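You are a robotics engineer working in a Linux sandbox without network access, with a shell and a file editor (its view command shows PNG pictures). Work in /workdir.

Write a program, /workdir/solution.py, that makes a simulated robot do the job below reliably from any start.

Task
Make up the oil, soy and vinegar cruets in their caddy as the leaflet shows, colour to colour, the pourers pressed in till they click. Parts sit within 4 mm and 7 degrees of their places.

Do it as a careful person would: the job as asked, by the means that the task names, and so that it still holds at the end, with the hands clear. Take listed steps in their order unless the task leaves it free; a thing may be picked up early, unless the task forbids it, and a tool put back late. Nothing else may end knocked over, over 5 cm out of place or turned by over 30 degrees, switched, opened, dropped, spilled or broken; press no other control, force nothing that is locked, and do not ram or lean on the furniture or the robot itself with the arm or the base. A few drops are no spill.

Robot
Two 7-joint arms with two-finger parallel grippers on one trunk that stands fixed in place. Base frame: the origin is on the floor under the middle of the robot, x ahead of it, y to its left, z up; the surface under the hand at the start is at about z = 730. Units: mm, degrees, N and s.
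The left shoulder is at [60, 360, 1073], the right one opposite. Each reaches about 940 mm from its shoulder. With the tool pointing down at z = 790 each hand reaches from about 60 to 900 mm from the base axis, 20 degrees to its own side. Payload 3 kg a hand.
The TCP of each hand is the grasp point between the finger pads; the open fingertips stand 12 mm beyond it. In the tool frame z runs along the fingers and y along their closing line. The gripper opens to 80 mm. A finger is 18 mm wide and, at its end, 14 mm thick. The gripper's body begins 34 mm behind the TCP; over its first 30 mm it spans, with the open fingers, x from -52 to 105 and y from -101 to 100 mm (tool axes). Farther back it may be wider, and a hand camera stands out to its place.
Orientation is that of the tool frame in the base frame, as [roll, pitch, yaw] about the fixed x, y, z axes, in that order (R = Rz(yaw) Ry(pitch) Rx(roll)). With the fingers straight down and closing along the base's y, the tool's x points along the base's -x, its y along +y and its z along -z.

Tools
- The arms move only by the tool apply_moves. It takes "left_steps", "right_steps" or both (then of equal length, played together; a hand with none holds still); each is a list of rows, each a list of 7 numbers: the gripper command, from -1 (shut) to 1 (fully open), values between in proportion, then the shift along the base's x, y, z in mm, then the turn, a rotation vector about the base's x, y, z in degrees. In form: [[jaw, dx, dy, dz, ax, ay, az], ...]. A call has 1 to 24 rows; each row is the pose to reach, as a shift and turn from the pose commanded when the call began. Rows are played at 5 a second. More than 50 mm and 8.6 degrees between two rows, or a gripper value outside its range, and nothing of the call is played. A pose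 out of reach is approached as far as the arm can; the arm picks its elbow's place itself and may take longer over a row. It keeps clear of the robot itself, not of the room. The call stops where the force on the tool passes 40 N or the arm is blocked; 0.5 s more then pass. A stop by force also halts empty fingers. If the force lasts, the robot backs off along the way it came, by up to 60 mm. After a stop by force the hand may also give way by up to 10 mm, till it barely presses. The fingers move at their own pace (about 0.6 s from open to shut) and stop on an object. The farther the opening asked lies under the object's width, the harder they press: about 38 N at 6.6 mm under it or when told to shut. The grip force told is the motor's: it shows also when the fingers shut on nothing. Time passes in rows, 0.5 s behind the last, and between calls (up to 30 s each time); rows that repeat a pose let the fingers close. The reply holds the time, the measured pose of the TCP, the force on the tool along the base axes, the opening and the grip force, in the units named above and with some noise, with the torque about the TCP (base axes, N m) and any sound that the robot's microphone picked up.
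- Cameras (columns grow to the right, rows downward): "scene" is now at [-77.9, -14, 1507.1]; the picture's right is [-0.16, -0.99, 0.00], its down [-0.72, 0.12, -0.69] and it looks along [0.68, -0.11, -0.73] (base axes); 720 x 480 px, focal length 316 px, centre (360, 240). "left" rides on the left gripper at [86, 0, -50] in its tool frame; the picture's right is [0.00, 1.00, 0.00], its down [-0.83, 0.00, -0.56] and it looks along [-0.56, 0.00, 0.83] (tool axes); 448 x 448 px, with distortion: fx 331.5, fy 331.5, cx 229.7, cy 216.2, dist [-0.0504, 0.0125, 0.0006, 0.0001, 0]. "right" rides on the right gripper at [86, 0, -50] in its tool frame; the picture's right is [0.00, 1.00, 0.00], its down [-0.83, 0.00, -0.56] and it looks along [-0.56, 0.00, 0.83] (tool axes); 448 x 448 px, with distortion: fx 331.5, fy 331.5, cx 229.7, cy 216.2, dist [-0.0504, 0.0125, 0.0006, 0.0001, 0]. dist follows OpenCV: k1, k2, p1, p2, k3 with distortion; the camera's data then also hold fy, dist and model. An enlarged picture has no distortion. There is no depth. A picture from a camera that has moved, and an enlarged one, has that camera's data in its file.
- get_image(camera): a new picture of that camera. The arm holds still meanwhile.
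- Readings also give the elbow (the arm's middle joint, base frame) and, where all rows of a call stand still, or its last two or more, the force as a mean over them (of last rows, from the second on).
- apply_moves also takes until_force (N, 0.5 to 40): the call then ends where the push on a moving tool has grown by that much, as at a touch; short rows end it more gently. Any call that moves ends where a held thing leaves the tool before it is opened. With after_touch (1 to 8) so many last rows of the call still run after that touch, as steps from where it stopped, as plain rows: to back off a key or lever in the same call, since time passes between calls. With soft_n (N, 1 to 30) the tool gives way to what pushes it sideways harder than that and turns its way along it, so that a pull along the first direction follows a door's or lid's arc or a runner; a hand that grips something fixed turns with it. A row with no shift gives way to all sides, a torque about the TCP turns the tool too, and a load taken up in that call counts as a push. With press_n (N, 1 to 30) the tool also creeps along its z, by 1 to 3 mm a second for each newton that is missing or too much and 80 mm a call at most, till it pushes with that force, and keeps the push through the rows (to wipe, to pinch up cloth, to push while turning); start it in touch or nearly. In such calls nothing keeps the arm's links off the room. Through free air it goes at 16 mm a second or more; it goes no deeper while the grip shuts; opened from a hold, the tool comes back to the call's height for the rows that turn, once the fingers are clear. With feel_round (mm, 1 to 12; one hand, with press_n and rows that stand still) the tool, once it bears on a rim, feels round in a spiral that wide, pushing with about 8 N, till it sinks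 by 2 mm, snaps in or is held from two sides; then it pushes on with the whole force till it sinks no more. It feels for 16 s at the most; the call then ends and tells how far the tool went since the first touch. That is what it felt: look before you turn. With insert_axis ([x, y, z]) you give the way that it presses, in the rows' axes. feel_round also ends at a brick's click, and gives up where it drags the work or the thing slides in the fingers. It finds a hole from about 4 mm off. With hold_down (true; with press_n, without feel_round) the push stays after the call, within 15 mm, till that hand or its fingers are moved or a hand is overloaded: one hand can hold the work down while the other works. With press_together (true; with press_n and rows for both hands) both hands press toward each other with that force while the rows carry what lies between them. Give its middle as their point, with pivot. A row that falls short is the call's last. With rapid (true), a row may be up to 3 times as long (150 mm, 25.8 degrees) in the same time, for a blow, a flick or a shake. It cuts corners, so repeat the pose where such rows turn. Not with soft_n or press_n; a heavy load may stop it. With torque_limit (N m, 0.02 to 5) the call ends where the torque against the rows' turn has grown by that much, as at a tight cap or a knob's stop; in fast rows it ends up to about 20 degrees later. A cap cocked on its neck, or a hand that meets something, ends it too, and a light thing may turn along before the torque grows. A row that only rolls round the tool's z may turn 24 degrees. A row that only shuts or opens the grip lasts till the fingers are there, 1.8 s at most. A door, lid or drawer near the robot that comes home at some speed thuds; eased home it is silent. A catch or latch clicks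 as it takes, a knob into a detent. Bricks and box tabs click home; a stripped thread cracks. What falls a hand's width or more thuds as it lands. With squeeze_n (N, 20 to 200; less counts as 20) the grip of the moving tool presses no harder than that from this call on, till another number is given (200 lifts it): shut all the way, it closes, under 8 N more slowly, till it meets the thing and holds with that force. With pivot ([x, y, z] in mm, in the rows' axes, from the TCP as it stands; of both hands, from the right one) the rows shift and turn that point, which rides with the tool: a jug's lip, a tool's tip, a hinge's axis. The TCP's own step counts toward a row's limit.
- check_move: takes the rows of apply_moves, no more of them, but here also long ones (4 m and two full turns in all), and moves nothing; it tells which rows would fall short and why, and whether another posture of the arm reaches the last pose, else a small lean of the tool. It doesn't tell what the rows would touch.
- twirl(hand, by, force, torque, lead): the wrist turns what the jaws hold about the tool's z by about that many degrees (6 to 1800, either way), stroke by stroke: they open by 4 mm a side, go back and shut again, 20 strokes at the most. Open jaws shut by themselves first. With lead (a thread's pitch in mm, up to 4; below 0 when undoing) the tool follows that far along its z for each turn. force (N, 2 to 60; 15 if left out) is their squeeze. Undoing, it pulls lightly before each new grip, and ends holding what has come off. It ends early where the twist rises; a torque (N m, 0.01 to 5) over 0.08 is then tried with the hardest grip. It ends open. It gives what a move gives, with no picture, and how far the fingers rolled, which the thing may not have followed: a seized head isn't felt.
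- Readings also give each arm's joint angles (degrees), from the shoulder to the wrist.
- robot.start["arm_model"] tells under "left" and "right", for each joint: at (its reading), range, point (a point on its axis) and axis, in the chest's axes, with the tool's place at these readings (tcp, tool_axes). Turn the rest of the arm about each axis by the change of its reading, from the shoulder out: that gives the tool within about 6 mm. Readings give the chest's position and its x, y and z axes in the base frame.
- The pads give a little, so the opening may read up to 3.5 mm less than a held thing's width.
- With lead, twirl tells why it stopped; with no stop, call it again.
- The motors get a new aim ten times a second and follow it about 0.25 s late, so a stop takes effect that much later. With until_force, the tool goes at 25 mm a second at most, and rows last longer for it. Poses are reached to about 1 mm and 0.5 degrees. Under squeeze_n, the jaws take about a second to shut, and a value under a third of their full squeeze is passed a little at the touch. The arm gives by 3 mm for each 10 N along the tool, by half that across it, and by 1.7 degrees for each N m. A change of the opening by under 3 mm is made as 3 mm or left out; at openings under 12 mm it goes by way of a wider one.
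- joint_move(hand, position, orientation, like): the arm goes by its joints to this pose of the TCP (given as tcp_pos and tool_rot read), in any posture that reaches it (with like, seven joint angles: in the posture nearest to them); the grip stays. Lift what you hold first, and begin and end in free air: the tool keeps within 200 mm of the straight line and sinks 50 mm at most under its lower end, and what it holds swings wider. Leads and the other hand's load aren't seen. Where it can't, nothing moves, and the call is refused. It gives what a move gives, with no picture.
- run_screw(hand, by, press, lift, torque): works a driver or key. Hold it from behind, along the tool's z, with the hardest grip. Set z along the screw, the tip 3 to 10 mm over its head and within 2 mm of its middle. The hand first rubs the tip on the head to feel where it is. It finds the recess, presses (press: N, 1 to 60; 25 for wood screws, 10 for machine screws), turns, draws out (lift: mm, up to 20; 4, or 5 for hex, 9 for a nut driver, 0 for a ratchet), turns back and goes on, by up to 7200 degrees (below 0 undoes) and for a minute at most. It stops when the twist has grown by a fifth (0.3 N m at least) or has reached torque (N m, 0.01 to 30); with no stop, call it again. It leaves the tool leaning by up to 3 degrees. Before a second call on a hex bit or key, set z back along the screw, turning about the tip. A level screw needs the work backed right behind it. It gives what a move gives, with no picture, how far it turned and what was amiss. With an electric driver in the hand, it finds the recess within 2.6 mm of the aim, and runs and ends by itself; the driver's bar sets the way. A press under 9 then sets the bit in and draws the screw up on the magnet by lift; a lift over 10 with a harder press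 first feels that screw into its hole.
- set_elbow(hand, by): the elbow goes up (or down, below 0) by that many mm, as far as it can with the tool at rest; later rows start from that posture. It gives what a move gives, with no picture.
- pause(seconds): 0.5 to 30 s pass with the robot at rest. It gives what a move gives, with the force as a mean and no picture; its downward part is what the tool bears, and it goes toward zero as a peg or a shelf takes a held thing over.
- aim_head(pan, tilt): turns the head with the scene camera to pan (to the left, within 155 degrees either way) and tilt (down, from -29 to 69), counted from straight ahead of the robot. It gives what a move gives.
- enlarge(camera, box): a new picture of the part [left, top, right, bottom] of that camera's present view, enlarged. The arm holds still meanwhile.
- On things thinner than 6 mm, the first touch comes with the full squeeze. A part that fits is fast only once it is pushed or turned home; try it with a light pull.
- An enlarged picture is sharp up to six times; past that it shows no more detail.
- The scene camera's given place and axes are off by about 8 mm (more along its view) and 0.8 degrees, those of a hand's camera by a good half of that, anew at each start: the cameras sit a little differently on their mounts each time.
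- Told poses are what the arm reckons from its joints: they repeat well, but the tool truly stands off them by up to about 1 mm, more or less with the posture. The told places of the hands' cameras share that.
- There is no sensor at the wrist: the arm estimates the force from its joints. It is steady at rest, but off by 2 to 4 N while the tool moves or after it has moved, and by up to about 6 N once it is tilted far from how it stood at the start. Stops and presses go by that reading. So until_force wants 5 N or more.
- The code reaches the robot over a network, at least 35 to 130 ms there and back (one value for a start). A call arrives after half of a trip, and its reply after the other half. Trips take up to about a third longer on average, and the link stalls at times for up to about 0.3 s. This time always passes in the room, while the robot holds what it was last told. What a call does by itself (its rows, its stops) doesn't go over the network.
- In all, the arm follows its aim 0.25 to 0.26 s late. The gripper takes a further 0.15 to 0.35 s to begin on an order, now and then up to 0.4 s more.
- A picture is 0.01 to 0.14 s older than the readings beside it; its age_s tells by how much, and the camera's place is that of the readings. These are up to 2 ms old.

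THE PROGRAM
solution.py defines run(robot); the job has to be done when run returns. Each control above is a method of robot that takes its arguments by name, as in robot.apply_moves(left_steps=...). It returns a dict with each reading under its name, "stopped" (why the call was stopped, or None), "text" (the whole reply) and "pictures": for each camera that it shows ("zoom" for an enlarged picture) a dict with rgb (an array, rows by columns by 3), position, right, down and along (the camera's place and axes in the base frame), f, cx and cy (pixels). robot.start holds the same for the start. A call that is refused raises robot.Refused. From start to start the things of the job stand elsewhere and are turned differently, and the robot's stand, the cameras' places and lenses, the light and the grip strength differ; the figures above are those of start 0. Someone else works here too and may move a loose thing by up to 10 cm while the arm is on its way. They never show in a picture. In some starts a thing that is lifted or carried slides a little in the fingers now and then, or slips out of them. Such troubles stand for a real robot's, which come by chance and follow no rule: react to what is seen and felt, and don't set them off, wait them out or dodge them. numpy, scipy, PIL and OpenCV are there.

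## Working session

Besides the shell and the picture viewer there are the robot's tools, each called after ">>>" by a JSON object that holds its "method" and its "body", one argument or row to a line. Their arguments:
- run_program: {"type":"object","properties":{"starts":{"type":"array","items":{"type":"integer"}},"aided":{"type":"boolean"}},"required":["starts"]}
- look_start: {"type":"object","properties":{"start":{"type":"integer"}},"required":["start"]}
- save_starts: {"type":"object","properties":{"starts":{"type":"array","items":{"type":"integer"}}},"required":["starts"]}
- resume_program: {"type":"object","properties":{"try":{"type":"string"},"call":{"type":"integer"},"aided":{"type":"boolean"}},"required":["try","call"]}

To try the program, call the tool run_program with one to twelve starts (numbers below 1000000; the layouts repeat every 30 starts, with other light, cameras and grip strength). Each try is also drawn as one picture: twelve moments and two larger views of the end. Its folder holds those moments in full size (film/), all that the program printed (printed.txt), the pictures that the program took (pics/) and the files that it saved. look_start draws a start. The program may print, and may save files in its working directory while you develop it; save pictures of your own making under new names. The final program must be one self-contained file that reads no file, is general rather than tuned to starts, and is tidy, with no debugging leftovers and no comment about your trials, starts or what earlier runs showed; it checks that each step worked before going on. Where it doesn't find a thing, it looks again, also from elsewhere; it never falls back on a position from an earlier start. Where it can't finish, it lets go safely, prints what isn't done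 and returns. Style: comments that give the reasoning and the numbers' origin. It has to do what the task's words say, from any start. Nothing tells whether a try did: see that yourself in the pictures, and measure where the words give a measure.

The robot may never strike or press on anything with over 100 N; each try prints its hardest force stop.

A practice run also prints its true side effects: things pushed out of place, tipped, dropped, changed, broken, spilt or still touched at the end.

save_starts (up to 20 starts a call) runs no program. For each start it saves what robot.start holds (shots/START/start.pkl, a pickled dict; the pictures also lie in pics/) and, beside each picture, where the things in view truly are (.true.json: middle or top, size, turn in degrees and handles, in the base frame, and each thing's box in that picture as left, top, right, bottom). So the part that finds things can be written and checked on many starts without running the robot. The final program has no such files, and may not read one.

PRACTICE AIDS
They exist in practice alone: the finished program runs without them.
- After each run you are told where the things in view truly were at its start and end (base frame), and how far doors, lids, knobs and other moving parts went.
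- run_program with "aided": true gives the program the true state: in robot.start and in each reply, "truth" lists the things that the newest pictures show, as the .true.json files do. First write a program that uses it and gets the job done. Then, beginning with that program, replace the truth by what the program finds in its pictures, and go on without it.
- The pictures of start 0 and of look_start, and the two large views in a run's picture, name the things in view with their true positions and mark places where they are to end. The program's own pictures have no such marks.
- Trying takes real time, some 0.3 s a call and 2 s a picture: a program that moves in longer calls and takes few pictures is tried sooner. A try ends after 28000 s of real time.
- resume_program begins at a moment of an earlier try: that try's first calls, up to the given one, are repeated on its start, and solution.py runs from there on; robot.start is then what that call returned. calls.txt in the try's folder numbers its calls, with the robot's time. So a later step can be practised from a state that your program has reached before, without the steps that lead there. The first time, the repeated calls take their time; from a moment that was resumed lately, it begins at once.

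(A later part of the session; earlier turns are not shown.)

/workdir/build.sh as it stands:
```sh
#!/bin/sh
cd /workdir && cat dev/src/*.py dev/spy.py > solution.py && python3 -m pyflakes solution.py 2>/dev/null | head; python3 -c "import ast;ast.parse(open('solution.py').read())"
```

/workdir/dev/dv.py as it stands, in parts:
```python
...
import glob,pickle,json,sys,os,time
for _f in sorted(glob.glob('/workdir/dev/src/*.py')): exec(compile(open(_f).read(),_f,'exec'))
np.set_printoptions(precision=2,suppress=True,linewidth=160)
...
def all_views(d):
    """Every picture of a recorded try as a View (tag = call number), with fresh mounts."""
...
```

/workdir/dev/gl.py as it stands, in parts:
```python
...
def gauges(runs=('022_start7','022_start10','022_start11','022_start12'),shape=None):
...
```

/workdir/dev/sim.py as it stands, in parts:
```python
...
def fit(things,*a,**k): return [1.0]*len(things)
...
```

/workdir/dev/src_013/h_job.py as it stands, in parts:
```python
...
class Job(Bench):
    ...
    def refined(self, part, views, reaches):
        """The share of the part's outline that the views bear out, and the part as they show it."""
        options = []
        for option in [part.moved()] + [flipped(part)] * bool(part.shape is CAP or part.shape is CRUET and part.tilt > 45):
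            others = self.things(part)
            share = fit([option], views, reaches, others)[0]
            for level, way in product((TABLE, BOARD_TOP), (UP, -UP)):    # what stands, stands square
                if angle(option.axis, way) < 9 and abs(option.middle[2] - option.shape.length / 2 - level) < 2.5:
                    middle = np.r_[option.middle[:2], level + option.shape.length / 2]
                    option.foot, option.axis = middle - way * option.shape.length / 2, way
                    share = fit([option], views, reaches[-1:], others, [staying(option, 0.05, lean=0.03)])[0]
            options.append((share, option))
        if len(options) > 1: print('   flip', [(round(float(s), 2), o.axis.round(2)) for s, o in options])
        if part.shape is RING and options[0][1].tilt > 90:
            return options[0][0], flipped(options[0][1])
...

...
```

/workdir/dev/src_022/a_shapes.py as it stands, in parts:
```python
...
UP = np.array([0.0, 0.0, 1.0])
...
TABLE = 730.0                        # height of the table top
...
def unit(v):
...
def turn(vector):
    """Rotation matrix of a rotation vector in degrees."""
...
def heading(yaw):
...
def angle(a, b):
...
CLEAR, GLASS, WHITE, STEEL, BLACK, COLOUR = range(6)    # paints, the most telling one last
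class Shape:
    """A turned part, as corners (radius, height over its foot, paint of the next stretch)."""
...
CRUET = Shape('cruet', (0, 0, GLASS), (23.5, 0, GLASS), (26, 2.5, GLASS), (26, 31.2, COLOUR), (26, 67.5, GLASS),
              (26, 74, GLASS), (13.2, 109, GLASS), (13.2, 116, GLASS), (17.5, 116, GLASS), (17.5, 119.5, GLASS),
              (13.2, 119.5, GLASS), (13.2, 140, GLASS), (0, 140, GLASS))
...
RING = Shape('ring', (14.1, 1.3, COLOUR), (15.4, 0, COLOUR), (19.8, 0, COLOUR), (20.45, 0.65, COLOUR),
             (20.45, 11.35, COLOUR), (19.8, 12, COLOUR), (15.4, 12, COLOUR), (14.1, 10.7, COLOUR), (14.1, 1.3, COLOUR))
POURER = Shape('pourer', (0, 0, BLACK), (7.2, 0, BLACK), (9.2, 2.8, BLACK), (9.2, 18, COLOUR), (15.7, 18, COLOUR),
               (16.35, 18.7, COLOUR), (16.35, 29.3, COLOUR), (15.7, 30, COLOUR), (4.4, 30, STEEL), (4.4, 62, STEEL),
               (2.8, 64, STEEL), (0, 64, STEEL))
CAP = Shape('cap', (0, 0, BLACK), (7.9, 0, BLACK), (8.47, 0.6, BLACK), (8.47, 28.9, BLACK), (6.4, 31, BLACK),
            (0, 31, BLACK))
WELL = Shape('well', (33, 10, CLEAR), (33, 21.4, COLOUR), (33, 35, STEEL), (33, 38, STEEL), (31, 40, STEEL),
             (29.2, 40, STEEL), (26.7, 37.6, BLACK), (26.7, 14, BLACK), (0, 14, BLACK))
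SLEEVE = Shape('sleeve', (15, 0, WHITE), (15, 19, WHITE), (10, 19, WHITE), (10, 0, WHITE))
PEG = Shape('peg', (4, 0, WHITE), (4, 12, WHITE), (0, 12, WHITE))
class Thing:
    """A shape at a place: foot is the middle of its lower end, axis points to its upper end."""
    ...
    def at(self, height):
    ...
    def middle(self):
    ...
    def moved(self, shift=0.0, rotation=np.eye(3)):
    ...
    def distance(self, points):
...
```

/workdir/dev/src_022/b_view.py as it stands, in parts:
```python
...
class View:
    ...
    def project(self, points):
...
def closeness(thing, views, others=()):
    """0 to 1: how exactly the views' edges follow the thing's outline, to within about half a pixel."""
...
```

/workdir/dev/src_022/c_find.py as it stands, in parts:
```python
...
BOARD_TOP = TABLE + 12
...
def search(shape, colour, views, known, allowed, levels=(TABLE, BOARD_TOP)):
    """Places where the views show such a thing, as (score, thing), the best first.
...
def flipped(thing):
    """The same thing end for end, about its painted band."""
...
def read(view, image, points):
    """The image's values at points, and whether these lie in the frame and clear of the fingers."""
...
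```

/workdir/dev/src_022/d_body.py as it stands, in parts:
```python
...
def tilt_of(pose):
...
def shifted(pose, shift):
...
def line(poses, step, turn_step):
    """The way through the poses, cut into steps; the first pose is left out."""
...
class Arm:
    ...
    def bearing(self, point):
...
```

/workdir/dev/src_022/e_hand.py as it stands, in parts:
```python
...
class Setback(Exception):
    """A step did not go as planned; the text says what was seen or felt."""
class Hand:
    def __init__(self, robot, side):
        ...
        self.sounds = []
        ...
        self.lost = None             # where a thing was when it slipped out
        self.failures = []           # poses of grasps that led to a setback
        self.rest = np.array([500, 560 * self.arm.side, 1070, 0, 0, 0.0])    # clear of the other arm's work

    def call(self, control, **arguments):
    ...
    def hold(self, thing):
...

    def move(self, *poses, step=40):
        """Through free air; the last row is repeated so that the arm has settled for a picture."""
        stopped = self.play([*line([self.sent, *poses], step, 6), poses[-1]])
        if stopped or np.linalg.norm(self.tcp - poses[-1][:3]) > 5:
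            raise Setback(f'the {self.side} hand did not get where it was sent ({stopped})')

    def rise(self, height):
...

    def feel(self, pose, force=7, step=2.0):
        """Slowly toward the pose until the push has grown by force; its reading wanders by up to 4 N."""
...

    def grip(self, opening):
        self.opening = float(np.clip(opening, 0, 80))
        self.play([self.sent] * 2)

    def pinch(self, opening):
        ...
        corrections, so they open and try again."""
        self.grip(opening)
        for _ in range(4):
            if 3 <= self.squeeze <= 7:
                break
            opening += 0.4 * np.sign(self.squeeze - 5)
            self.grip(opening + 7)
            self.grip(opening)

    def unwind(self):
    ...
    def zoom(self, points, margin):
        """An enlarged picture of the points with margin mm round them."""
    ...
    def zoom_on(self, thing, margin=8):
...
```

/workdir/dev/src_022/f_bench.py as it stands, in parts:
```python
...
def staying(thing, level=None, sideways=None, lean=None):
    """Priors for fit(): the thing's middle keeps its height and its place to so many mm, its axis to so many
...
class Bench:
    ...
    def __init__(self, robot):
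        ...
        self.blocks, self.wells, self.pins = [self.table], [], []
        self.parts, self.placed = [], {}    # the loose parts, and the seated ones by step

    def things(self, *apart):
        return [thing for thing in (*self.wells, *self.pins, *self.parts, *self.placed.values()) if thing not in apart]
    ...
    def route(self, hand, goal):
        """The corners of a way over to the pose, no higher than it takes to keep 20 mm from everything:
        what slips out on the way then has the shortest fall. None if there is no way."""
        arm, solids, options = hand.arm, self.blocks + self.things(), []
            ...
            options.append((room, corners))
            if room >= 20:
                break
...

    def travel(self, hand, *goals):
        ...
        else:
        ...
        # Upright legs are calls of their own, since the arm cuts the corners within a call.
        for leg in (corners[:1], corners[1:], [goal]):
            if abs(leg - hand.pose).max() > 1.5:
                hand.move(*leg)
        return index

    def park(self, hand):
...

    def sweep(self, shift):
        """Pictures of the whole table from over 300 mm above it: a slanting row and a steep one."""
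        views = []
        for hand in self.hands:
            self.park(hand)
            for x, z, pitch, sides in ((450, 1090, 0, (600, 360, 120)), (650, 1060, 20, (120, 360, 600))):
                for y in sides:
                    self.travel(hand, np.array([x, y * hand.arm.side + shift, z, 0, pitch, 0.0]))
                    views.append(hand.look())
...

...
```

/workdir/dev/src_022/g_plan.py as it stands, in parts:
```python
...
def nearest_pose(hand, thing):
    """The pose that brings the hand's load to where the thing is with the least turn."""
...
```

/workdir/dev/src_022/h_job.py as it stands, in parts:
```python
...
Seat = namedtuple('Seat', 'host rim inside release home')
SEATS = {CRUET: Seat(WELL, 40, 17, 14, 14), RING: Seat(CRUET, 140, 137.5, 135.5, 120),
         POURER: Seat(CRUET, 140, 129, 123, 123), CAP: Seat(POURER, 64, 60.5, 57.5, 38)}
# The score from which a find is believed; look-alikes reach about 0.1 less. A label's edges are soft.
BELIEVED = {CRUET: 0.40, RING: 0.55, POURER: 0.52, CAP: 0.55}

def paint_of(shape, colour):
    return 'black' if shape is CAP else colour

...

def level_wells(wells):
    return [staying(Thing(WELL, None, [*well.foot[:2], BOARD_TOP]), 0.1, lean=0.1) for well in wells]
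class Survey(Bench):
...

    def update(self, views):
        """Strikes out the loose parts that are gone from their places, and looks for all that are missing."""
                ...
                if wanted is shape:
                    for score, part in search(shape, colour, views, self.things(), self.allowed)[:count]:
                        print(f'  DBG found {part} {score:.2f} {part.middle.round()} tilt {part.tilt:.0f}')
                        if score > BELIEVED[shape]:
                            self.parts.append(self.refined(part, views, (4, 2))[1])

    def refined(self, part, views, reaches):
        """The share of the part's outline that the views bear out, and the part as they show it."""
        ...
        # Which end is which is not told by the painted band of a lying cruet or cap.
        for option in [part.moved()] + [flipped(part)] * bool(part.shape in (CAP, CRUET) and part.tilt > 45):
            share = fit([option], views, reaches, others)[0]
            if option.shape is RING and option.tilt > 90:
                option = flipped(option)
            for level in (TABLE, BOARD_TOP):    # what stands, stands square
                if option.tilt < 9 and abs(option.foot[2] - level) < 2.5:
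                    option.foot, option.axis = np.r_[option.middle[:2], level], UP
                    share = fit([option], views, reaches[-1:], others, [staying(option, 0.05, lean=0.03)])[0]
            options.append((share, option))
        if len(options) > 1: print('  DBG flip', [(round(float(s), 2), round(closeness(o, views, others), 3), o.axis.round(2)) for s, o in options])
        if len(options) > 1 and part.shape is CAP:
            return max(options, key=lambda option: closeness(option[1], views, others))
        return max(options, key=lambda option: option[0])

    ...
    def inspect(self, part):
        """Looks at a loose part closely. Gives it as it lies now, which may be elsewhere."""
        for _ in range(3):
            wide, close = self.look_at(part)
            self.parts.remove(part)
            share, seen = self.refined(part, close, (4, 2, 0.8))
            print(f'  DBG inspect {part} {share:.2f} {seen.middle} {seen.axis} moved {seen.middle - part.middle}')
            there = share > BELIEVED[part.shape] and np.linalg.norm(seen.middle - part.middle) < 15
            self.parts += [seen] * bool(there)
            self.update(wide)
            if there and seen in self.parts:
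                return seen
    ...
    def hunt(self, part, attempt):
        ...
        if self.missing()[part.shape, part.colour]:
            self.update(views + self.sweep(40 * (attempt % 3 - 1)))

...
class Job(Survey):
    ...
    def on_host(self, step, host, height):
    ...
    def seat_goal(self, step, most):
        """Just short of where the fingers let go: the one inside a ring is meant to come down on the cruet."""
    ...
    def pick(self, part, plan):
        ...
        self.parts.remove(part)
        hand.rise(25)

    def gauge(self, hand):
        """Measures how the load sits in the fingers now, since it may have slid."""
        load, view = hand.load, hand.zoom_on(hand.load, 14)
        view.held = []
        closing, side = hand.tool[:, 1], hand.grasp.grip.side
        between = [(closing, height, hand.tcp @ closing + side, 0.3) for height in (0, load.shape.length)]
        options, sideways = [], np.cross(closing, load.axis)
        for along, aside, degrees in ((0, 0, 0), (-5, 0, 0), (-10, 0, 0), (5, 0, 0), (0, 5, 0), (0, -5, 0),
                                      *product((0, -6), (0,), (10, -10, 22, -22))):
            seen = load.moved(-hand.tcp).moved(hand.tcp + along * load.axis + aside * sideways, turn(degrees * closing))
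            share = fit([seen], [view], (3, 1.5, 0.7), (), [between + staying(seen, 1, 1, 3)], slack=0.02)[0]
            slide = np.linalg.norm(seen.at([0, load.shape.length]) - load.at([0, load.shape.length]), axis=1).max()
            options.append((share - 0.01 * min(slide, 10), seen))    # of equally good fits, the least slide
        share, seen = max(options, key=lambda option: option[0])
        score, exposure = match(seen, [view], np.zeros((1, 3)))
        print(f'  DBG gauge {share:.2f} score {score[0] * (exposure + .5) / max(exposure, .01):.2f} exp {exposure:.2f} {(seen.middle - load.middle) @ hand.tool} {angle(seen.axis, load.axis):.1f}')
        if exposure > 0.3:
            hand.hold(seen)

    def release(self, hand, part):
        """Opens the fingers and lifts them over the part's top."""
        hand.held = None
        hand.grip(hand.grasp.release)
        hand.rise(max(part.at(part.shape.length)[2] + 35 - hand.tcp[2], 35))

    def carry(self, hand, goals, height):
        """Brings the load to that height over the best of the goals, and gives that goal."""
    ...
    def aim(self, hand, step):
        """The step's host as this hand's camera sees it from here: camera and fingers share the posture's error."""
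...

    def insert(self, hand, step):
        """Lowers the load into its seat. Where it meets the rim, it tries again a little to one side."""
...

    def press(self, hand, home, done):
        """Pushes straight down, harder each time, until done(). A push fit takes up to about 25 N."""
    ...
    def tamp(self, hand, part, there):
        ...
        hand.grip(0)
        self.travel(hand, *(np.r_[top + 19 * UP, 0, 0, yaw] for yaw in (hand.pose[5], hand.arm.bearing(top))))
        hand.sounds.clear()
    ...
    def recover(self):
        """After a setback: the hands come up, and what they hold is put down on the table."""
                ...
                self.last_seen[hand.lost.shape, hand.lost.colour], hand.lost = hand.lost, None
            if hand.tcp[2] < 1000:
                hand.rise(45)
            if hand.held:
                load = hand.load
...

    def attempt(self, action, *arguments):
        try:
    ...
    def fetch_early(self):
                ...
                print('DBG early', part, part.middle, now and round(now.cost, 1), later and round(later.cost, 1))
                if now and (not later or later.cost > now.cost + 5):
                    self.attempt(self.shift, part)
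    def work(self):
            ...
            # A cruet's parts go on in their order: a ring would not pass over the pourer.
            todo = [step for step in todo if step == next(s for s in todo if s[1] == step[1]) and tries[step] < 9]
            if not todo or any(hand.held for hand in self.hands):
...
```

View /tmp/m.png

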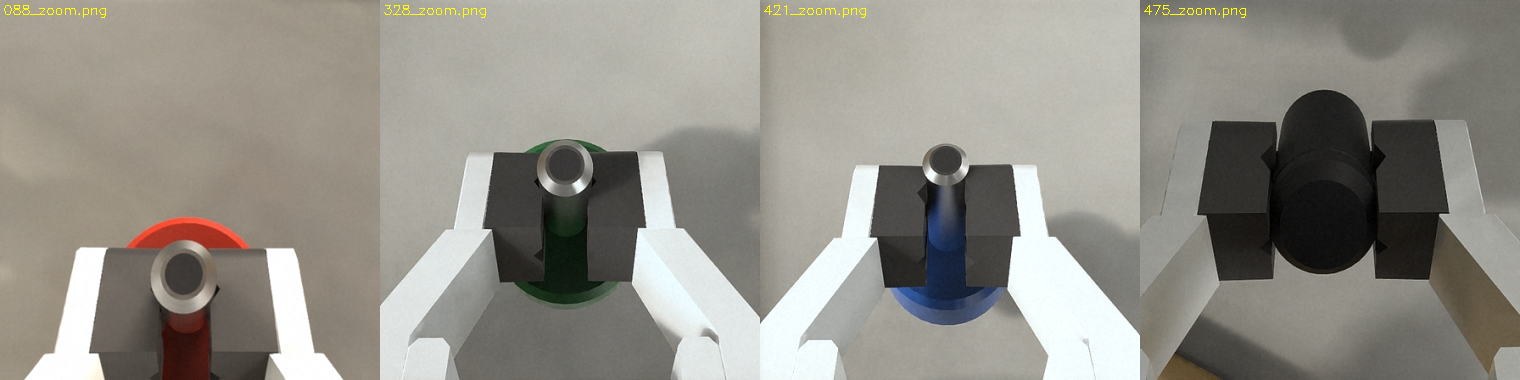

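```bash
cd /workdir
python3 - <<'E'
import re
def sub(f,a,b,n=1):
    p='/workdir/dev/src/'+f; s=open(p).read(); assert s.count(a)>=1,(f,a); open(p,'w').write(s.replace(a,b,n))
sub('a_shapes.py',"SLEEVE = Shape('sleeve', (15, 0, WHITE), (15, 19, WHITE), (10, 19, WHITE), (10, 0, WHITE))",
 "SLEEVE = Shape('sleeve', (15, 0, WHITE), (15, 19, WHITE), (10, 19, BLACK), (10, 0, BLACK), (0, 0, BLACK))")
# hand
sub('e_hand.py',"""        self.failures = []           # poses of grasps that led to a setback
""","""        self.failures = []           # poses of grasps that led to a setback
        self.pace = 40               # the longest row, in mm
""")
sub('e_hand.py',"""    def move(self, *poses, step=40):
        \"\"\"Through free air; the last row is repeated so that the arm has settled for a picture.\"\"\"
        stopped = self.play([*line([self.sent, *poses], step, 6), poses[-1]])
        if stopped or""","""    def move(self, *poses, step=np.inf):
        \"\"\"Through free air; the last row is repeated so that the arm has settled for a picture.\"\"\"
        stopped = self.play([*line([self.sent, *poses], min(step, self.pace), 6), poses[-1]])
        if stopped:    # something is where nothing was expected, and may be met again
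            self.pace = 8
        if stopped or""")
sub('e_hand.py',"""    def feel(self, pose""","""    def retreat(self):
        \"\"\"Up as far as the arm will go, and back from its full stretch, from where no way can be planned.\"\"\"
        if self.tcp[2] < 1000:
            self.play(line([self.sent, shifted(self.pose, 45 * UP)], 10, 6))
        if self.joints[3] < 36:
            self.move(shifted(self.pose, -50 * heading(self.arm.bearing(self.tcp))), step=10)

    def feel(self, pose""")
sub('e_hand.py',"""        self.opening = float(np.clip(opening, 0, 80))
        self.play([self.sent] * 2)
""","""        self.opening = float(np.clip(opening, 0, 80))
        return self.play([self.sent] * 2)
""")
sub('e_hand.py',"""        self.grip(opening)
        for _ in range(4):
            if 3 <= self.squeeze <= 7:
                break
            opening += 0.4 * np.sign(self.squeeze - 5)
            self.grip(opening + 7)
            self.grip(opening)
""","""        for _ in range(8):
            self.grip(opening + 7)
            stopped = self.grip(opening)
            if 3 <= self.squeeze <= 7:
                break
            if not stopped:
                opening += 0.4 * np.sign(self.squeeze - 5)
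""")
# bench
sub('f_bench.py',"no higher than it takes to keep 20 mm from everything:\n        what slips out on the way then has the shortest fall.",
 "no higher than it takes to keep 28 mm from everything:\n        a load may slide down by nearly that, and one that slips out has the shortest fall.")
sub('f_bench.py',"if room >= 20:","if room >= 28:")
sub('f_bench.py',"""        for leg in (corners[:1], corners[1:], [goal]):
            if abs(leg - hand.pose).max() > 1.5:
                hand.move(*leg)""","""        for leg, step in ((corners[:1], 40), (corners[1:], 40), ([goal], 20)):
            if abs(leg - hand.pose).max() > 1.5:
                hand.move(*leg, step=step)""")
sub('f_bench.py','''    def sweep(self, shift):
        """Pictures of the whole table from over 300 mm above it: a slanting row and a steep one."""
        views = []
        for hand in self.hands:
            self.park(hand)
            for x, z, pitch, sides in ((450, 1090, 0, (600, 360, 120)), (650, 1060, 20, (120, 360, 600))):
                for y in sides:
''','''    def sweep(self, shift, near=False):
        """Pictures of the table from over 300 mm above it: a slanting row, a steep one and, if asked for,
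        one of the strip next to the robot."""
        views, rows = [], [(450, 1090, 0), (650, 1060, 20)] + [(420, 1090, 30)] * near
        for hand in self.hands:
            self.park(hand)
            for number, (x, z, pitch) in enumerate(rows):
                for y in (120, 360, 600) if number % 2 else (600, 360, 120):
''')
sub('f_bench.py',"""        self.parts, self.placed = [], {}    # the loose parts, and the seated ones by step
""","""        self.parts, self.placed = [], {}    # the loose parts, and the seated ones by step
        self.phantoms = []                  # finds that a close look did not bear out
""")
# job
sub('h_job.py',"""SEATS = {CRUET: Seat(WELL, 40, 17, 14, 14), RING: Seat(CRUET, 140, 137.5, 135.5, 120),
         POURER: Seat(CRUET, 140, 129, 123, 123), CAP: Seat(POURER, 64, 60.5, 57.5, 38)}""",
"""SEATS = {CRUET: Seat(WELL, 40, 22, 14, 14), RING: Seat(CRUET, 140, 137.5, 135.5, 120),
         POURER: Seat(CRUET, 140, 134, 123, 123), CAP: Seat(POURER, 64, 59.5, 57.5, 38)}""")
sub('h_job.py',"""def level_wells(""","""def at_rest(part):
    \"\"\"The part standing or lying square on the table or the board, if it is near to doing so.\"\"\"
    shape, lying = part.shape, abs(part.tilt - 90) < 6
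    if lying or abs(part.tilt - 90) > 81:
        axis, height = (unit(part.axis * [1, 1, 0]), shape.radius) if lying else (unit(part.axis * UP), shape.length / 2)
        for level in (TABLE, BOARD_TOP):
            if abs(part.middle[2] - level - height) < 3:
                return Thing(shape, part.colour, np.r_[part.middle[:2], level + height] - axis * shape.length / 2, axis)
    return None


def level_wells(""")
sub('h_job.py',"""                    for score, part in search(shape, colour, views, self.things(), self.allowed)[:count]:
                        print(f'  DBG found {part} {score:.2f} {part.middle.round()} tilt {part.tilt:.0f}')
                        if score > BELIEVED[shape]:
                            self.parts.append(self.refined(part, views, (4, 2))[1])
""","""                    found = search(shape, colour, views, self.things(), self.allowed)
                    for score, part in found[:count]: print(f'  DBG found {part} {score:.2f} {part.middle.round()} tilt {part.tilt:.0f}')
                    for part in [part for score, part in found if score > self.bar(part)][:count]:
                        self.parts.append(self.refined(part, views, (4, 2))[1])
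""")
sub('h_job.py',"""    def update(self, views):""","""    def bar(self, part):
        \"\"\"The score that a find needs; more where such a one has come to nothing before.\"\"\"
        return BELIEVED[part.shape] + 0.15 * sum(other.shape is part.shape and other.distance(part.middle) < 5
                                                 for other in self.phantoms)

    def update(self, views):""")
sub('h_job.py',"""        for option in [part.moved()] + [flipped(part)] * bool(part.shape in (CAP, CRUET) and part.tilt > 45):
""","""        for option in [part.moved()] + [flipped(part)] * bool(part.shape is CAP or part.shape is CRUET and part.tilt > 45):
""")
sub('h_job.py',"""            for level in (TABLE, BOARD_TOP):    # what stands, stands square
                if option.tilt < 9 and abs(option.foot[2] - level) < 2.5:
                    option.foot, option.axis = np.r_[option.middle[:2], level], UP
                    share = fit([option], views, reaches[-1:], others, [staying(option, 0.05, lean=0.03)])[0]
            options.append((share, option))
        if len(options) > 1: print('  DBG flip', [(round(float(s), 2), round(closeness(o, views, others), 3), o.axis.round(2)) for s, o in options])
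        if len(options) > 1 and part.shape is CAP:
            return max(options, key=lambda option: closeness(option[1], views, others))
""","""            square = at_rest(option)
            if square:
                squared = fit([square], views, reaches[-1:], others, [staying(square, 0.05, lean=0.03)])[0]
                if squared > share - 0.12 or square.tilt < 45:
                    share, option = squared, square
            options.append((share, option))
        if len(options) > 1: print('  DBG flip', *[f'{s:.2f} {closeness(o, views, others):.3f} {o.axis.round(1)}' for s, o in options])
        if part.shape is CAP:    # its ends differ only in their chamfers; one seldom comes to stand on its head
            return max(options, key=lambda option: closeness(option[1], views, others) - 0.05 * (option[1].tilt > 135))
""")
sub('h_job.py',"""            self.parts += [seen] * bool(there)
            self.update(wide)
            if there and seen in self.parts:""","""            (self.parts if there else self.phantoms).append(seen if there else part)
            self.update(wide)
            if there and seen in self.parts:""")
sub('h_job.py',"self.sweep(40 * (attempt % 3 - 1)))","self.sweep(40 * (attempt % 3 - 1), near=True))")
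s=open('/workdir/dev/src/h_job.py').read()
a=s.index("    def gauge(self, hand):"); b=s.index("    def release(self")
s=s[:a]+'''    def gauge(self, hand):
        """Measures how the load sits in the fingers now, since it may have slid down. One picture tells depth
        and lean poorly, so these stay as the grasp gave them unless something else fits clearly better."""
        load, grip, closing = hand.load, hand.grasp.grip, hand.tool[:, 1]
        down = unit(closing[2] * closing - UP)
        ends = load.at([0, load.shape.length])
        view = hand.zoom(np.vstack([ends, ends + 15 * down]), load.shape.radius + 8)
        view.held = []
        between = [(closing, height, hand.tcp @ closing + grip.side, 0.3) for height in (0, load.shape.length)]
        # A cap shows only its two ends, and is squeezed narrower than its shape: it gets no play and a loose fit.
        guesses = [(drop, 0, 0.05) for drop in range(-6, 25, 3)]
        guesses += product((0, 8), (0, 10, -10, 22, -22), [1] * (load.shape is not CAP))
        options = []
        for drop, degrees, play in guesses:
            seen = load.moved(-hand.tcp).moved(hand.tcp + drop * down, turn(degrees * closing))
            priors = [(way, grip.height, seen.at(grip.height) @ way, spread)
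                      for way, spread in ((np.cross(closing, down), play), (down, 2 * play))]
            priors += between + staying(seen, lean=play + 0.1 * (load.shape is not CAP))
            share = fit([seen], [view], (3, 2.5 if load.shape is CAP else 1.5), (), [priors], slack=0.02)[0]
            options.append((share - 0.003 * abs(drop) - 0.15 * play - 0.1 * bool(drop or degrees), share, seen))
        _, share, seen = max(options, key=lambda option: option[0])
        print(f'  DBG gauge {share:.2f} {(seen.middle - load.middle) @ hand.tool} {angle(seen.axis, load.axis):.1f}')
        if share > (0.3 if hand.held.tilt > 165 else 0.8):    # a leaning load is mostly hidden by the fingers
            hand.hold(seen)

'''+s[b:]
a=s.index("    def insert(self"); b=s.index("    def press(self")
s=s[:a]+'''    def hangs_on(self, hand, step, lift):
        """Whether the cruet has come up by lift with a pourer or cap that has stuck in it; its ring shows that."""
        ring = self.placed[RING, step[1]]
        view = hand.zoom_on(ring, 16)
        shares = [fit([guess], [view], (3, 1.5), self.things(ring), [staying(guess, 0.3, 0.1, 0.3)], slack=0.02)[0]
                  for guess in (ring.moved(), ring.moved(lift * UP))]
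        print(f'  DBG hangs {lift:.1f}', np.round(shares, 2))
        return shares[1] > shares[0] + 0.1

    def insert(self, hand, step):
        """Lowers the load into its seat. Where it meets the rim, it tries again a little to one side."""
        shape, seat = step[0], SEATS[step[0]]
        self.carry(hand, [self.seat_goal(step, 21)], seat.rim - seat.release + 28)    # the camera sees under the load
        host = self.aim(hand, step)
        width, squeeze = hand.width, hand.squeeze
        # One camera judges depth less well than breadth, so the tries go along the tool's x first.
        for offset in ((0, 0), (1, 0), (-1, 0), (0, 0.9), (0, -0.9), (2, 0), (-2, 0)):
            goal = self.on_host(step, host, seat.release).moved(hand.tool[:, :2] @ offset * [1, 1, 0])
            pose = nearest_pose(hand, goal)
            if tilt_of(pose) > 24:
                raise Setback(f'the {goal} has turned in the fingers')
            over = shifted(pose, (seat.rim - seat.release + 5) * UP)
            hand.move(over)
            hand.sounds.clear()
            stopped = hand.feel(shifted(pose, -1.5 * UP), step=1.5)
            if shape is CAP:
                print(f'  DBG spread {hand.width - width:.1f} {hand.squeeze - squeeze:.1f} height {hand.load.foot[2] - host.foot[2]:.1f}')
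                # The spout spreads the pinched cap, by 0.5 mm and 2 N at least; it then needs a firmer push.
                if hand.width > width + 0.25 and hand.squeeze > squeeze + 1.3 and not (TEST and TEST.pop()):
                    hand.feel(shifted(pose, -5 * UP), 10, 1.0)
                    return host
                self.gauge(hand)    # the light grip lets it slide before the arm feels anything
            height, lift = hand.load.foot[2] - host.foot[2], over[2] - hand.tcp[2]
            print(f'  DBG in {offset} {bool(stopped)} height {height:.1f}')
            if height < seat.inside:
                return host
            hand.move(over, step=5)
            if shape in (POURER, CAP) and self.hangs_on(hand, step, lift):
                hand.feel(shifted(pose, -5 * UP), 10, 1.0)
                return host
            self.gauge(hand)
        raise Setback(f'the {goal} does not go in')

'''+s[b:]
s=s.replace("top + 19 * UP","top + 24 * UP")
s=s.replace("""        hand.rise(25)

""","""        hand.rise(25)
        self.gauge(hand)

""")
s=s.replace("""            if hand.tcp[2] < 1000:
                hand.rise(45)
            if hand.held:""","""            hand.retreat()
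            if hand.held:""")
s=s.replace("""        for _ in range(3):
            try:
                self.recover()
                break
""","""        for remedy in (self.recover, self.recover, self.recover, self.let_go):
            try:
                remedy()
                break
""")
s=s.replace("""    def attempt(self""","""    def let_go(self):
        \"\"\"The last resort: a load is lowered where it is until something is touched, and left there.\"\"\"
        for hand in self.hands:
            if hand.held:
                hand.feel(np.r_[hand.pose[:2], TABLE, hand.pose[3:]], step=5)
                self.last_seen[hand.held.shape, hand.held.colour] = hand.load
                self.release(hand, hand.load)

    def attempt(self""")
s=s.replace("if now and (not later or later.cost > now.cost + 5):","if not later or now and later.cost > now.cost + 5:")
s=s.replace("tries[step] < 9","tries[step] < 12")
s=s.replace("def paint_of(","TEST = []\n\n\ndef paint_of(")
open('/workdir/dev/src/h_job.py','w').write(s)
E
cat dev/sim.py | head -90; cat dev/simall.sh dev/simsum.sh
```

```text
# kinematic dry run of the job on a true layout, with perfect sight:  python3 dev/sim.py 0 1 2 [-v]
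exec(open('/workdir/dev/dv.py').read())
import io,contextlib,traceback
class Fake:
    class Refused(Exception): pass
    def __init__(s,n):
        s.start=pickle.load(open(f'/workdir/shots/{n}/start.pkl','rb'))
        s.arm={h:Arm(h,s.start) for h in('left','right')}; s.j={h:np.array(s.start[h+'_joint angles']) for h in s.arm}; s.w={h:80. for h in s.arm}
        s.calls=Counter(); s.worst=(99,None); s.minspare=99; s.job=None
    def reply(s):
        o={'stopped':None,'heard':'snap'}
        for h,a in s.arm.items():
            _,_,t,R=a.chain(s.j[h][None])
            o.update({h+'_tcp_pos':t[0],h+'_tool_rot':Rotation.from_matrix(R[0]).as_euler('xyz',degrees=True),h+'_joint angles':s.j[h],h+'_width':s.w[h],h+'_grip_force':5})
        return o
    def apply_moves(s,left_steps=None,right_steps=None,**k):
        s.calls['move']+=1
        h='left' if left_steps else 'right'; r=np.array(left_steps or right_steps); a=s.arm[h]
        hand=s.job.hands[h=='right']
        _,_,t,R=a.chain(s.j[h][None])
        P=pose_of(t+r[:,1:4],turn(r[:,4:])@R[0],hand.pose[5])
        post,spare=a.follow(s.j[h],P[:,None]); s.j[h]=post[-1,0]
        if spare[0]<s.minspare: s.minspare=spare[0]
        if spare[0]<0: print('  LIMIT',h,spare,P[-1],s.j[h])
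        w=(r[-1,0]+1)*40
        s.w[h]=hand.grasp.grip.width if w==0 and hand.grasp else w; hand.sent=hand.pose
        return s.reply()
    def joint_move(s,hand,position,orientation,like):
        s.calls['unwind']+=1; a=s.arm[hand]; _,_,t,R=a.chain(np.array(like)[None])
        goal=a.pose(np.array(position),Rotation.from_euler('xyz',orientation,degrees=True).as_matrix())
        s.j[hand]=a.follow(np.array(like),np.linspace(a.pose(t[0],R[0]),goal,12)[:,None])[0][-1,0]
        return s.reply()
def layout(n,sign=1):
    T=truth(n); get=lambda name:[t for t in T if name in t['name']]
    c=get('caddy')[0]['centre'] if get('caddy') else np.array(get('green tr')[0]['centre'])+[230,765,0]; b=[c[0]+20,c[1],745]; L=get('leaflet')
    wells=[Thing(WELL,k,[c[0],c[1]+d,742]) for k,d in zip(COLOURS,(88,0,-88))]
    leaf=np.array([L[0]['centre'][0]-96.5,L[0]['centre'][1],90+L[0]['yaw']]) if L else np.r_[b[:2]+np.array({1:(178,-280),2:(180,-336),4:(180,-280),7:(176,-280),11:(184,-312)}.get(n,(174,-300))),0]
    parts=[]; bc=np.array(b,float)
    for shape,name in((CRUET,'cruet'),(RING,'ring'),(POURER,'pourer'),(CAP,'cap')):
        for i,t in enumerate([t for t in get(name) if 'leaflet' not in t['name']]):
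            m=np.array(t['centre'],float); ax=UP
            col='black' if shape is CAP else COLOURS[('oil','soy','vinegar').index(t['name'].split()[0])] if shape is CRUET else COLOURS[i]
            out=(m-bc)[:2]/BOARD_HALF; out=np.eye(3)[abs(out).argmax()]*np.sign(out[abs(out).argmax()])
            if shape is POURER: ax=heading(t['yaw']+180)*np.sin(np.radians(t['tilt']))+UP*np.cos(np.radians(t['tilt'])); m[2]+=.35
            elif t['tilt']>80:
                ax=heading(t['yaw']+90); ax=ax*(sign if shape is CAP else np.sign(ax@out)); m[2]=730+shape.radius
            elif t['tilt']>3: ax=np.cos(np.radians(t['tilt']))*UP+np.sin(np.radians(t['tilt']))*out
            elif shape is CAP: m[2]+=.5
            parts.append(Thing(shape,col,m-ax*shape.length/2,ax))
    return wells,np.array([b[0],b[1],0.]),leaf,parts,bool(L)
def fit(things,*a,**k): return [1.0]*len(things)
def match(*a,**k): return np.ones(1),1.0
Hand.look=lambda s:s.view()
Hand.zoom=lambda s,*a:s.view()
Job.update=lambda s,v:None
Job.refined=lambda s,p,v,r:(1.0,p)
def dry(n,verbose=False,sign=1):
    R=Fake(n); J=R.job=Job(R); wells,board,leaf,parts,hasL=layout(n,sign)
    def set_out(shift):
        J.sweep(0); J.wells=wells; J.lay_out(board,leaf); J.parts=parts
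        for h in J.hands: J.tour(h)
    J.set_out=set_out
    buf=io.StringIO(); t=time.process_time()
    with contextlib.redirect_stdout(buf):
        try: J.work()
        except Exception: traceback.print_exc(file=buf)
    L=buf.getvalue().splitlines()
    moves=[l for l in L if ': seat' in l or ': move' in l]
    print(f'start {n}: parts {len(parts)+len(J.placed)} placed {len(J.placed)} moves {len(moves)} {dict(R.calls)} spare {R.minspare:.0f} cpu {time.process_time()-t:.0f} leaflet {hasL}')
    seen=set()
    for l in L:
        hard=l in moves and float(l.split('cost ')[1].split()[0])>9
        if (verbose and not l.startswith('  DBG')) or hard or ('DBG' not in l and l not in seen): print('   ',l[:200]); seen.add(l)
    return J
if __name__=='__main__':
    for a in sys.argv[1:]:
        if a[0]!='-': dry(int(a),'-v' in sys.argv,-1 if '-s' in sys.argv else 1); sys.stdout.flush()
#!/bin/sh
# dry-runs the given layouts (default all) on two cores into /tmp/sim/N.txt
export OMP_NUM_THREADS=1 OPENBLAS_NUM_THREADS=1
mkdir -p /tmp/sim; cd /workdir
echo ${@:-$(seq 0 29)} | tr ' ' '\n' | xargs -P2 -I{} sh -c 'python3 dev/sim.py {} -v > /tmp/sim/{}.txt 2>&1'
#!/bin/sh
for n in ${@:-$(seq 0 29)}; do f=/tmp/sim/$n.txt; [ -s $f ] && { grep -v DBG $f | uniq -c | cut -c6-150; grep -E 'cost (9|[1-9][0-9])\.' $f | sed -E 's/ held.*\] \[/ [/' | cut -c1-150; }; done
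```

```bash
cd /workdir; python3 - <<'E'
def sub(f,a,b,n=1):
    p='/workdir/dev/src/'+f; s=open(p).read(); assert s.count(a)>=1,(f,a); open(p,'w').write(s.replace(a,b,n))
sub('h_job.py',"""        return BELIEVED[part.shape] + 0.15 * sum(other.shape is part.shape and other.distance(part.middle) < 5
                                                 for other in self.phantoms)""","""        return BELIEVED[part.shape] + 0.12 * sum(np.linalg.norm((other.middle - part.middle)[:2]) < 6
                                                 for other in self.phantoms if other.shape is part.shape)""")
E
cat > /tmp/t6.py <<'E'
exec(open('/workdir/dev/gl.py').read())
import re
for run in ('022_start7','022_start10','022_start11','022_start12'):
    V,M=all_views('/workdir/runs/'+run)
    for g in gauges((run,)):
        side=[v.hand for v in V if v.tag==g.call][0]; M[side].__dict__.update(g.mount.__dict__)
    caps=[np.array(m.split(),float) for m in re.findall(r'inspect black cap 0\.[89]\d \[(.*?)\]',open(f'/workdir/runs/{run}/printed.txt').read())]
    for c in caps:
        zs=[v for v in V if v.zoom and v.tag>300 and np.linalg.norm(v.project(c)-v.size/2)<40 and np.linalg.norm(v.eye-c)>190 and np.linalg.norm(v.eye-c)<350][:2]
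        if not zs: continue
        J=Survey.__new__(Survey); J.things=lambda *a:[]
        print(run,c,len(zs),end=''); J.refined(Thing(CAP,'black',c-15.5*UP),zs,(4,2,.8))
E
python3 /tmp/t6.py
```

```text
022_start7 [ 724.97 -201.18  757.5 ] 2  DBG flip 0.15 0.110 [0.2 0.2 1. ] 0.16 0.115 [-0.2 -0.2 -1. ]
022_start7 [ 437.55 -161.94  745.51] 2  DBG flip 0.96 0.762 [-0.  0.  1.] 0.96 0.262 [ 0. -0. -1.]
022_start7 [ 755.68 -394.88  757.5 ] 2  DBG flip 0.91 0.702 [0. 0. 1.] 0.91 0.130 [ 0. -0. -1.]
022_start7 [ 822.56 -390.14  757.5 ] 2  DBG flip 0.88 0.614 [0. 0. 1.] 0.88 0.114 [ 0.  0. -1.]
022_start10 [ 796.97 -197.54  757.51] 2  DBG flip 0.96 0.760 [0. 0. 1.] 0.96 0.133 [ 0. -0. -1.]
022_start10 [ 740.79 -331.64  757.51] 2  DBG flip 0.96 0.849 [0. 0. 1.] 0.96 0.160 [ 0. -0. -1.]
022_start10 [ 747.17 -385.53  757.51] 2  DBG flip 0.96 0.726 [0. 0. 1.] 0.96 0.125 [ 0. -0. -1.]
022_start11 [ 732.67 -221.77  757.5 ] 2  DBG flip 0.76 0.587 [ 0. -0.  1.] 0.70 0.425 [ 0.  0. -1.]
022_start11 [ 650.33 -327.66  757.5 ] 2  DBG flip 0.97 0.699 [ 0. -0.  1.] 0.98 0.130 [ 0. -0. -1.]
022_start11 [ 440.46 -238.67  745.5 ] 2  DBG flip 0.10 0.089 [ 0.3 -0.1  1. ] 0.09 0.074 [-0.2  0.1 -1. ]
022_start12 [ 768.54 -286.2   757.49] 2  DBG flip 0.93 0.517 [ 0. -0.  1.] 0.93 0.119 [ 0. -0. -1.]
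```

```bash
cd /workdir; sed -i 's/^Job.update=lambda s,v:None/Job.update=lambda s,v:None\nJob.gauge=lambda s,h:None/' dev/sim.py; dev/simall.sh 12 5 8 14; dev/simsum.sh 12 5 8 14
```

```text
 1 start 12: parts 12 placed 12 moves 17 {'move': 351, 'unwind': 4} spare -99 cpu 72 leaflet False
 1       LIMIT right [-99.] [438. -80. 998.   0.   0.  30.] [-69.59  24.77 108.08 137.6  -29.36  54.35  28.34]
    DBG black cap: move left cost 22.3 (15, 17, 0.6, 14.4, 0) 40.5 lean 62 [ 861.58  108.22  746.84   -5.82  -27.39 -192.  ]
    DBG black cap: move right cost 9.4 (25, 17, 0.4, 14.4, 0) 33.0 lean 57 [438.    69.41 746.75  33.    -0.    90.  ]
 1 start 5: parts 12 placed 10 moves 13 {'move': 328, 'unwind': 8} spare 8 cpu 132 leaflet False
13     Setback: there is no way to take the red pourer
 1 start 8: parts 12 placed 12 moves 18 {'move': 370, 'unwind': 11} spare 9 cpu 74 leaflet False
    DBG red pourer: move right cost 12.4 (24, 32.7, 2, 0, 0) 48.7 lean 105 [ 829.87 -115.45  764.58   13.12   -7.27   61.  ]
    DBG green pourer: move left cost 9.1 (52, 8.8, 0.6, 0, 0) 24.8 lean 80 [ 698.01 -130.14  767.63   -3.51  -17.62  -68.32]
 1 start 14: parts 12 placed 12 moves 18 {'move': 374, 'unwind': 6} spare 7 cpu 86 leaflet False
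    DBG black cap: move right cost 12.9 (15, 17, 0.6, 14.4, 0) 33.0 lean 90 [ 704.   -441.5   747.07   -0.      0.    -90.  ]
    DBG black cap: move right cost 9.2 (25, 17, 0.4, 14.4, 0) 33.0 lean 57 [438.   -10.59 746.75  33.    -0.    90.  ]
```

```bash
cd /workdir; ./build.sh; echo 'TEST.append(1)' >> solution.py; cp -r dev/src dev/src_024; python3 -c "import ast;ast.parse(open('solution.py').read())"
```

```text
(no output)
```

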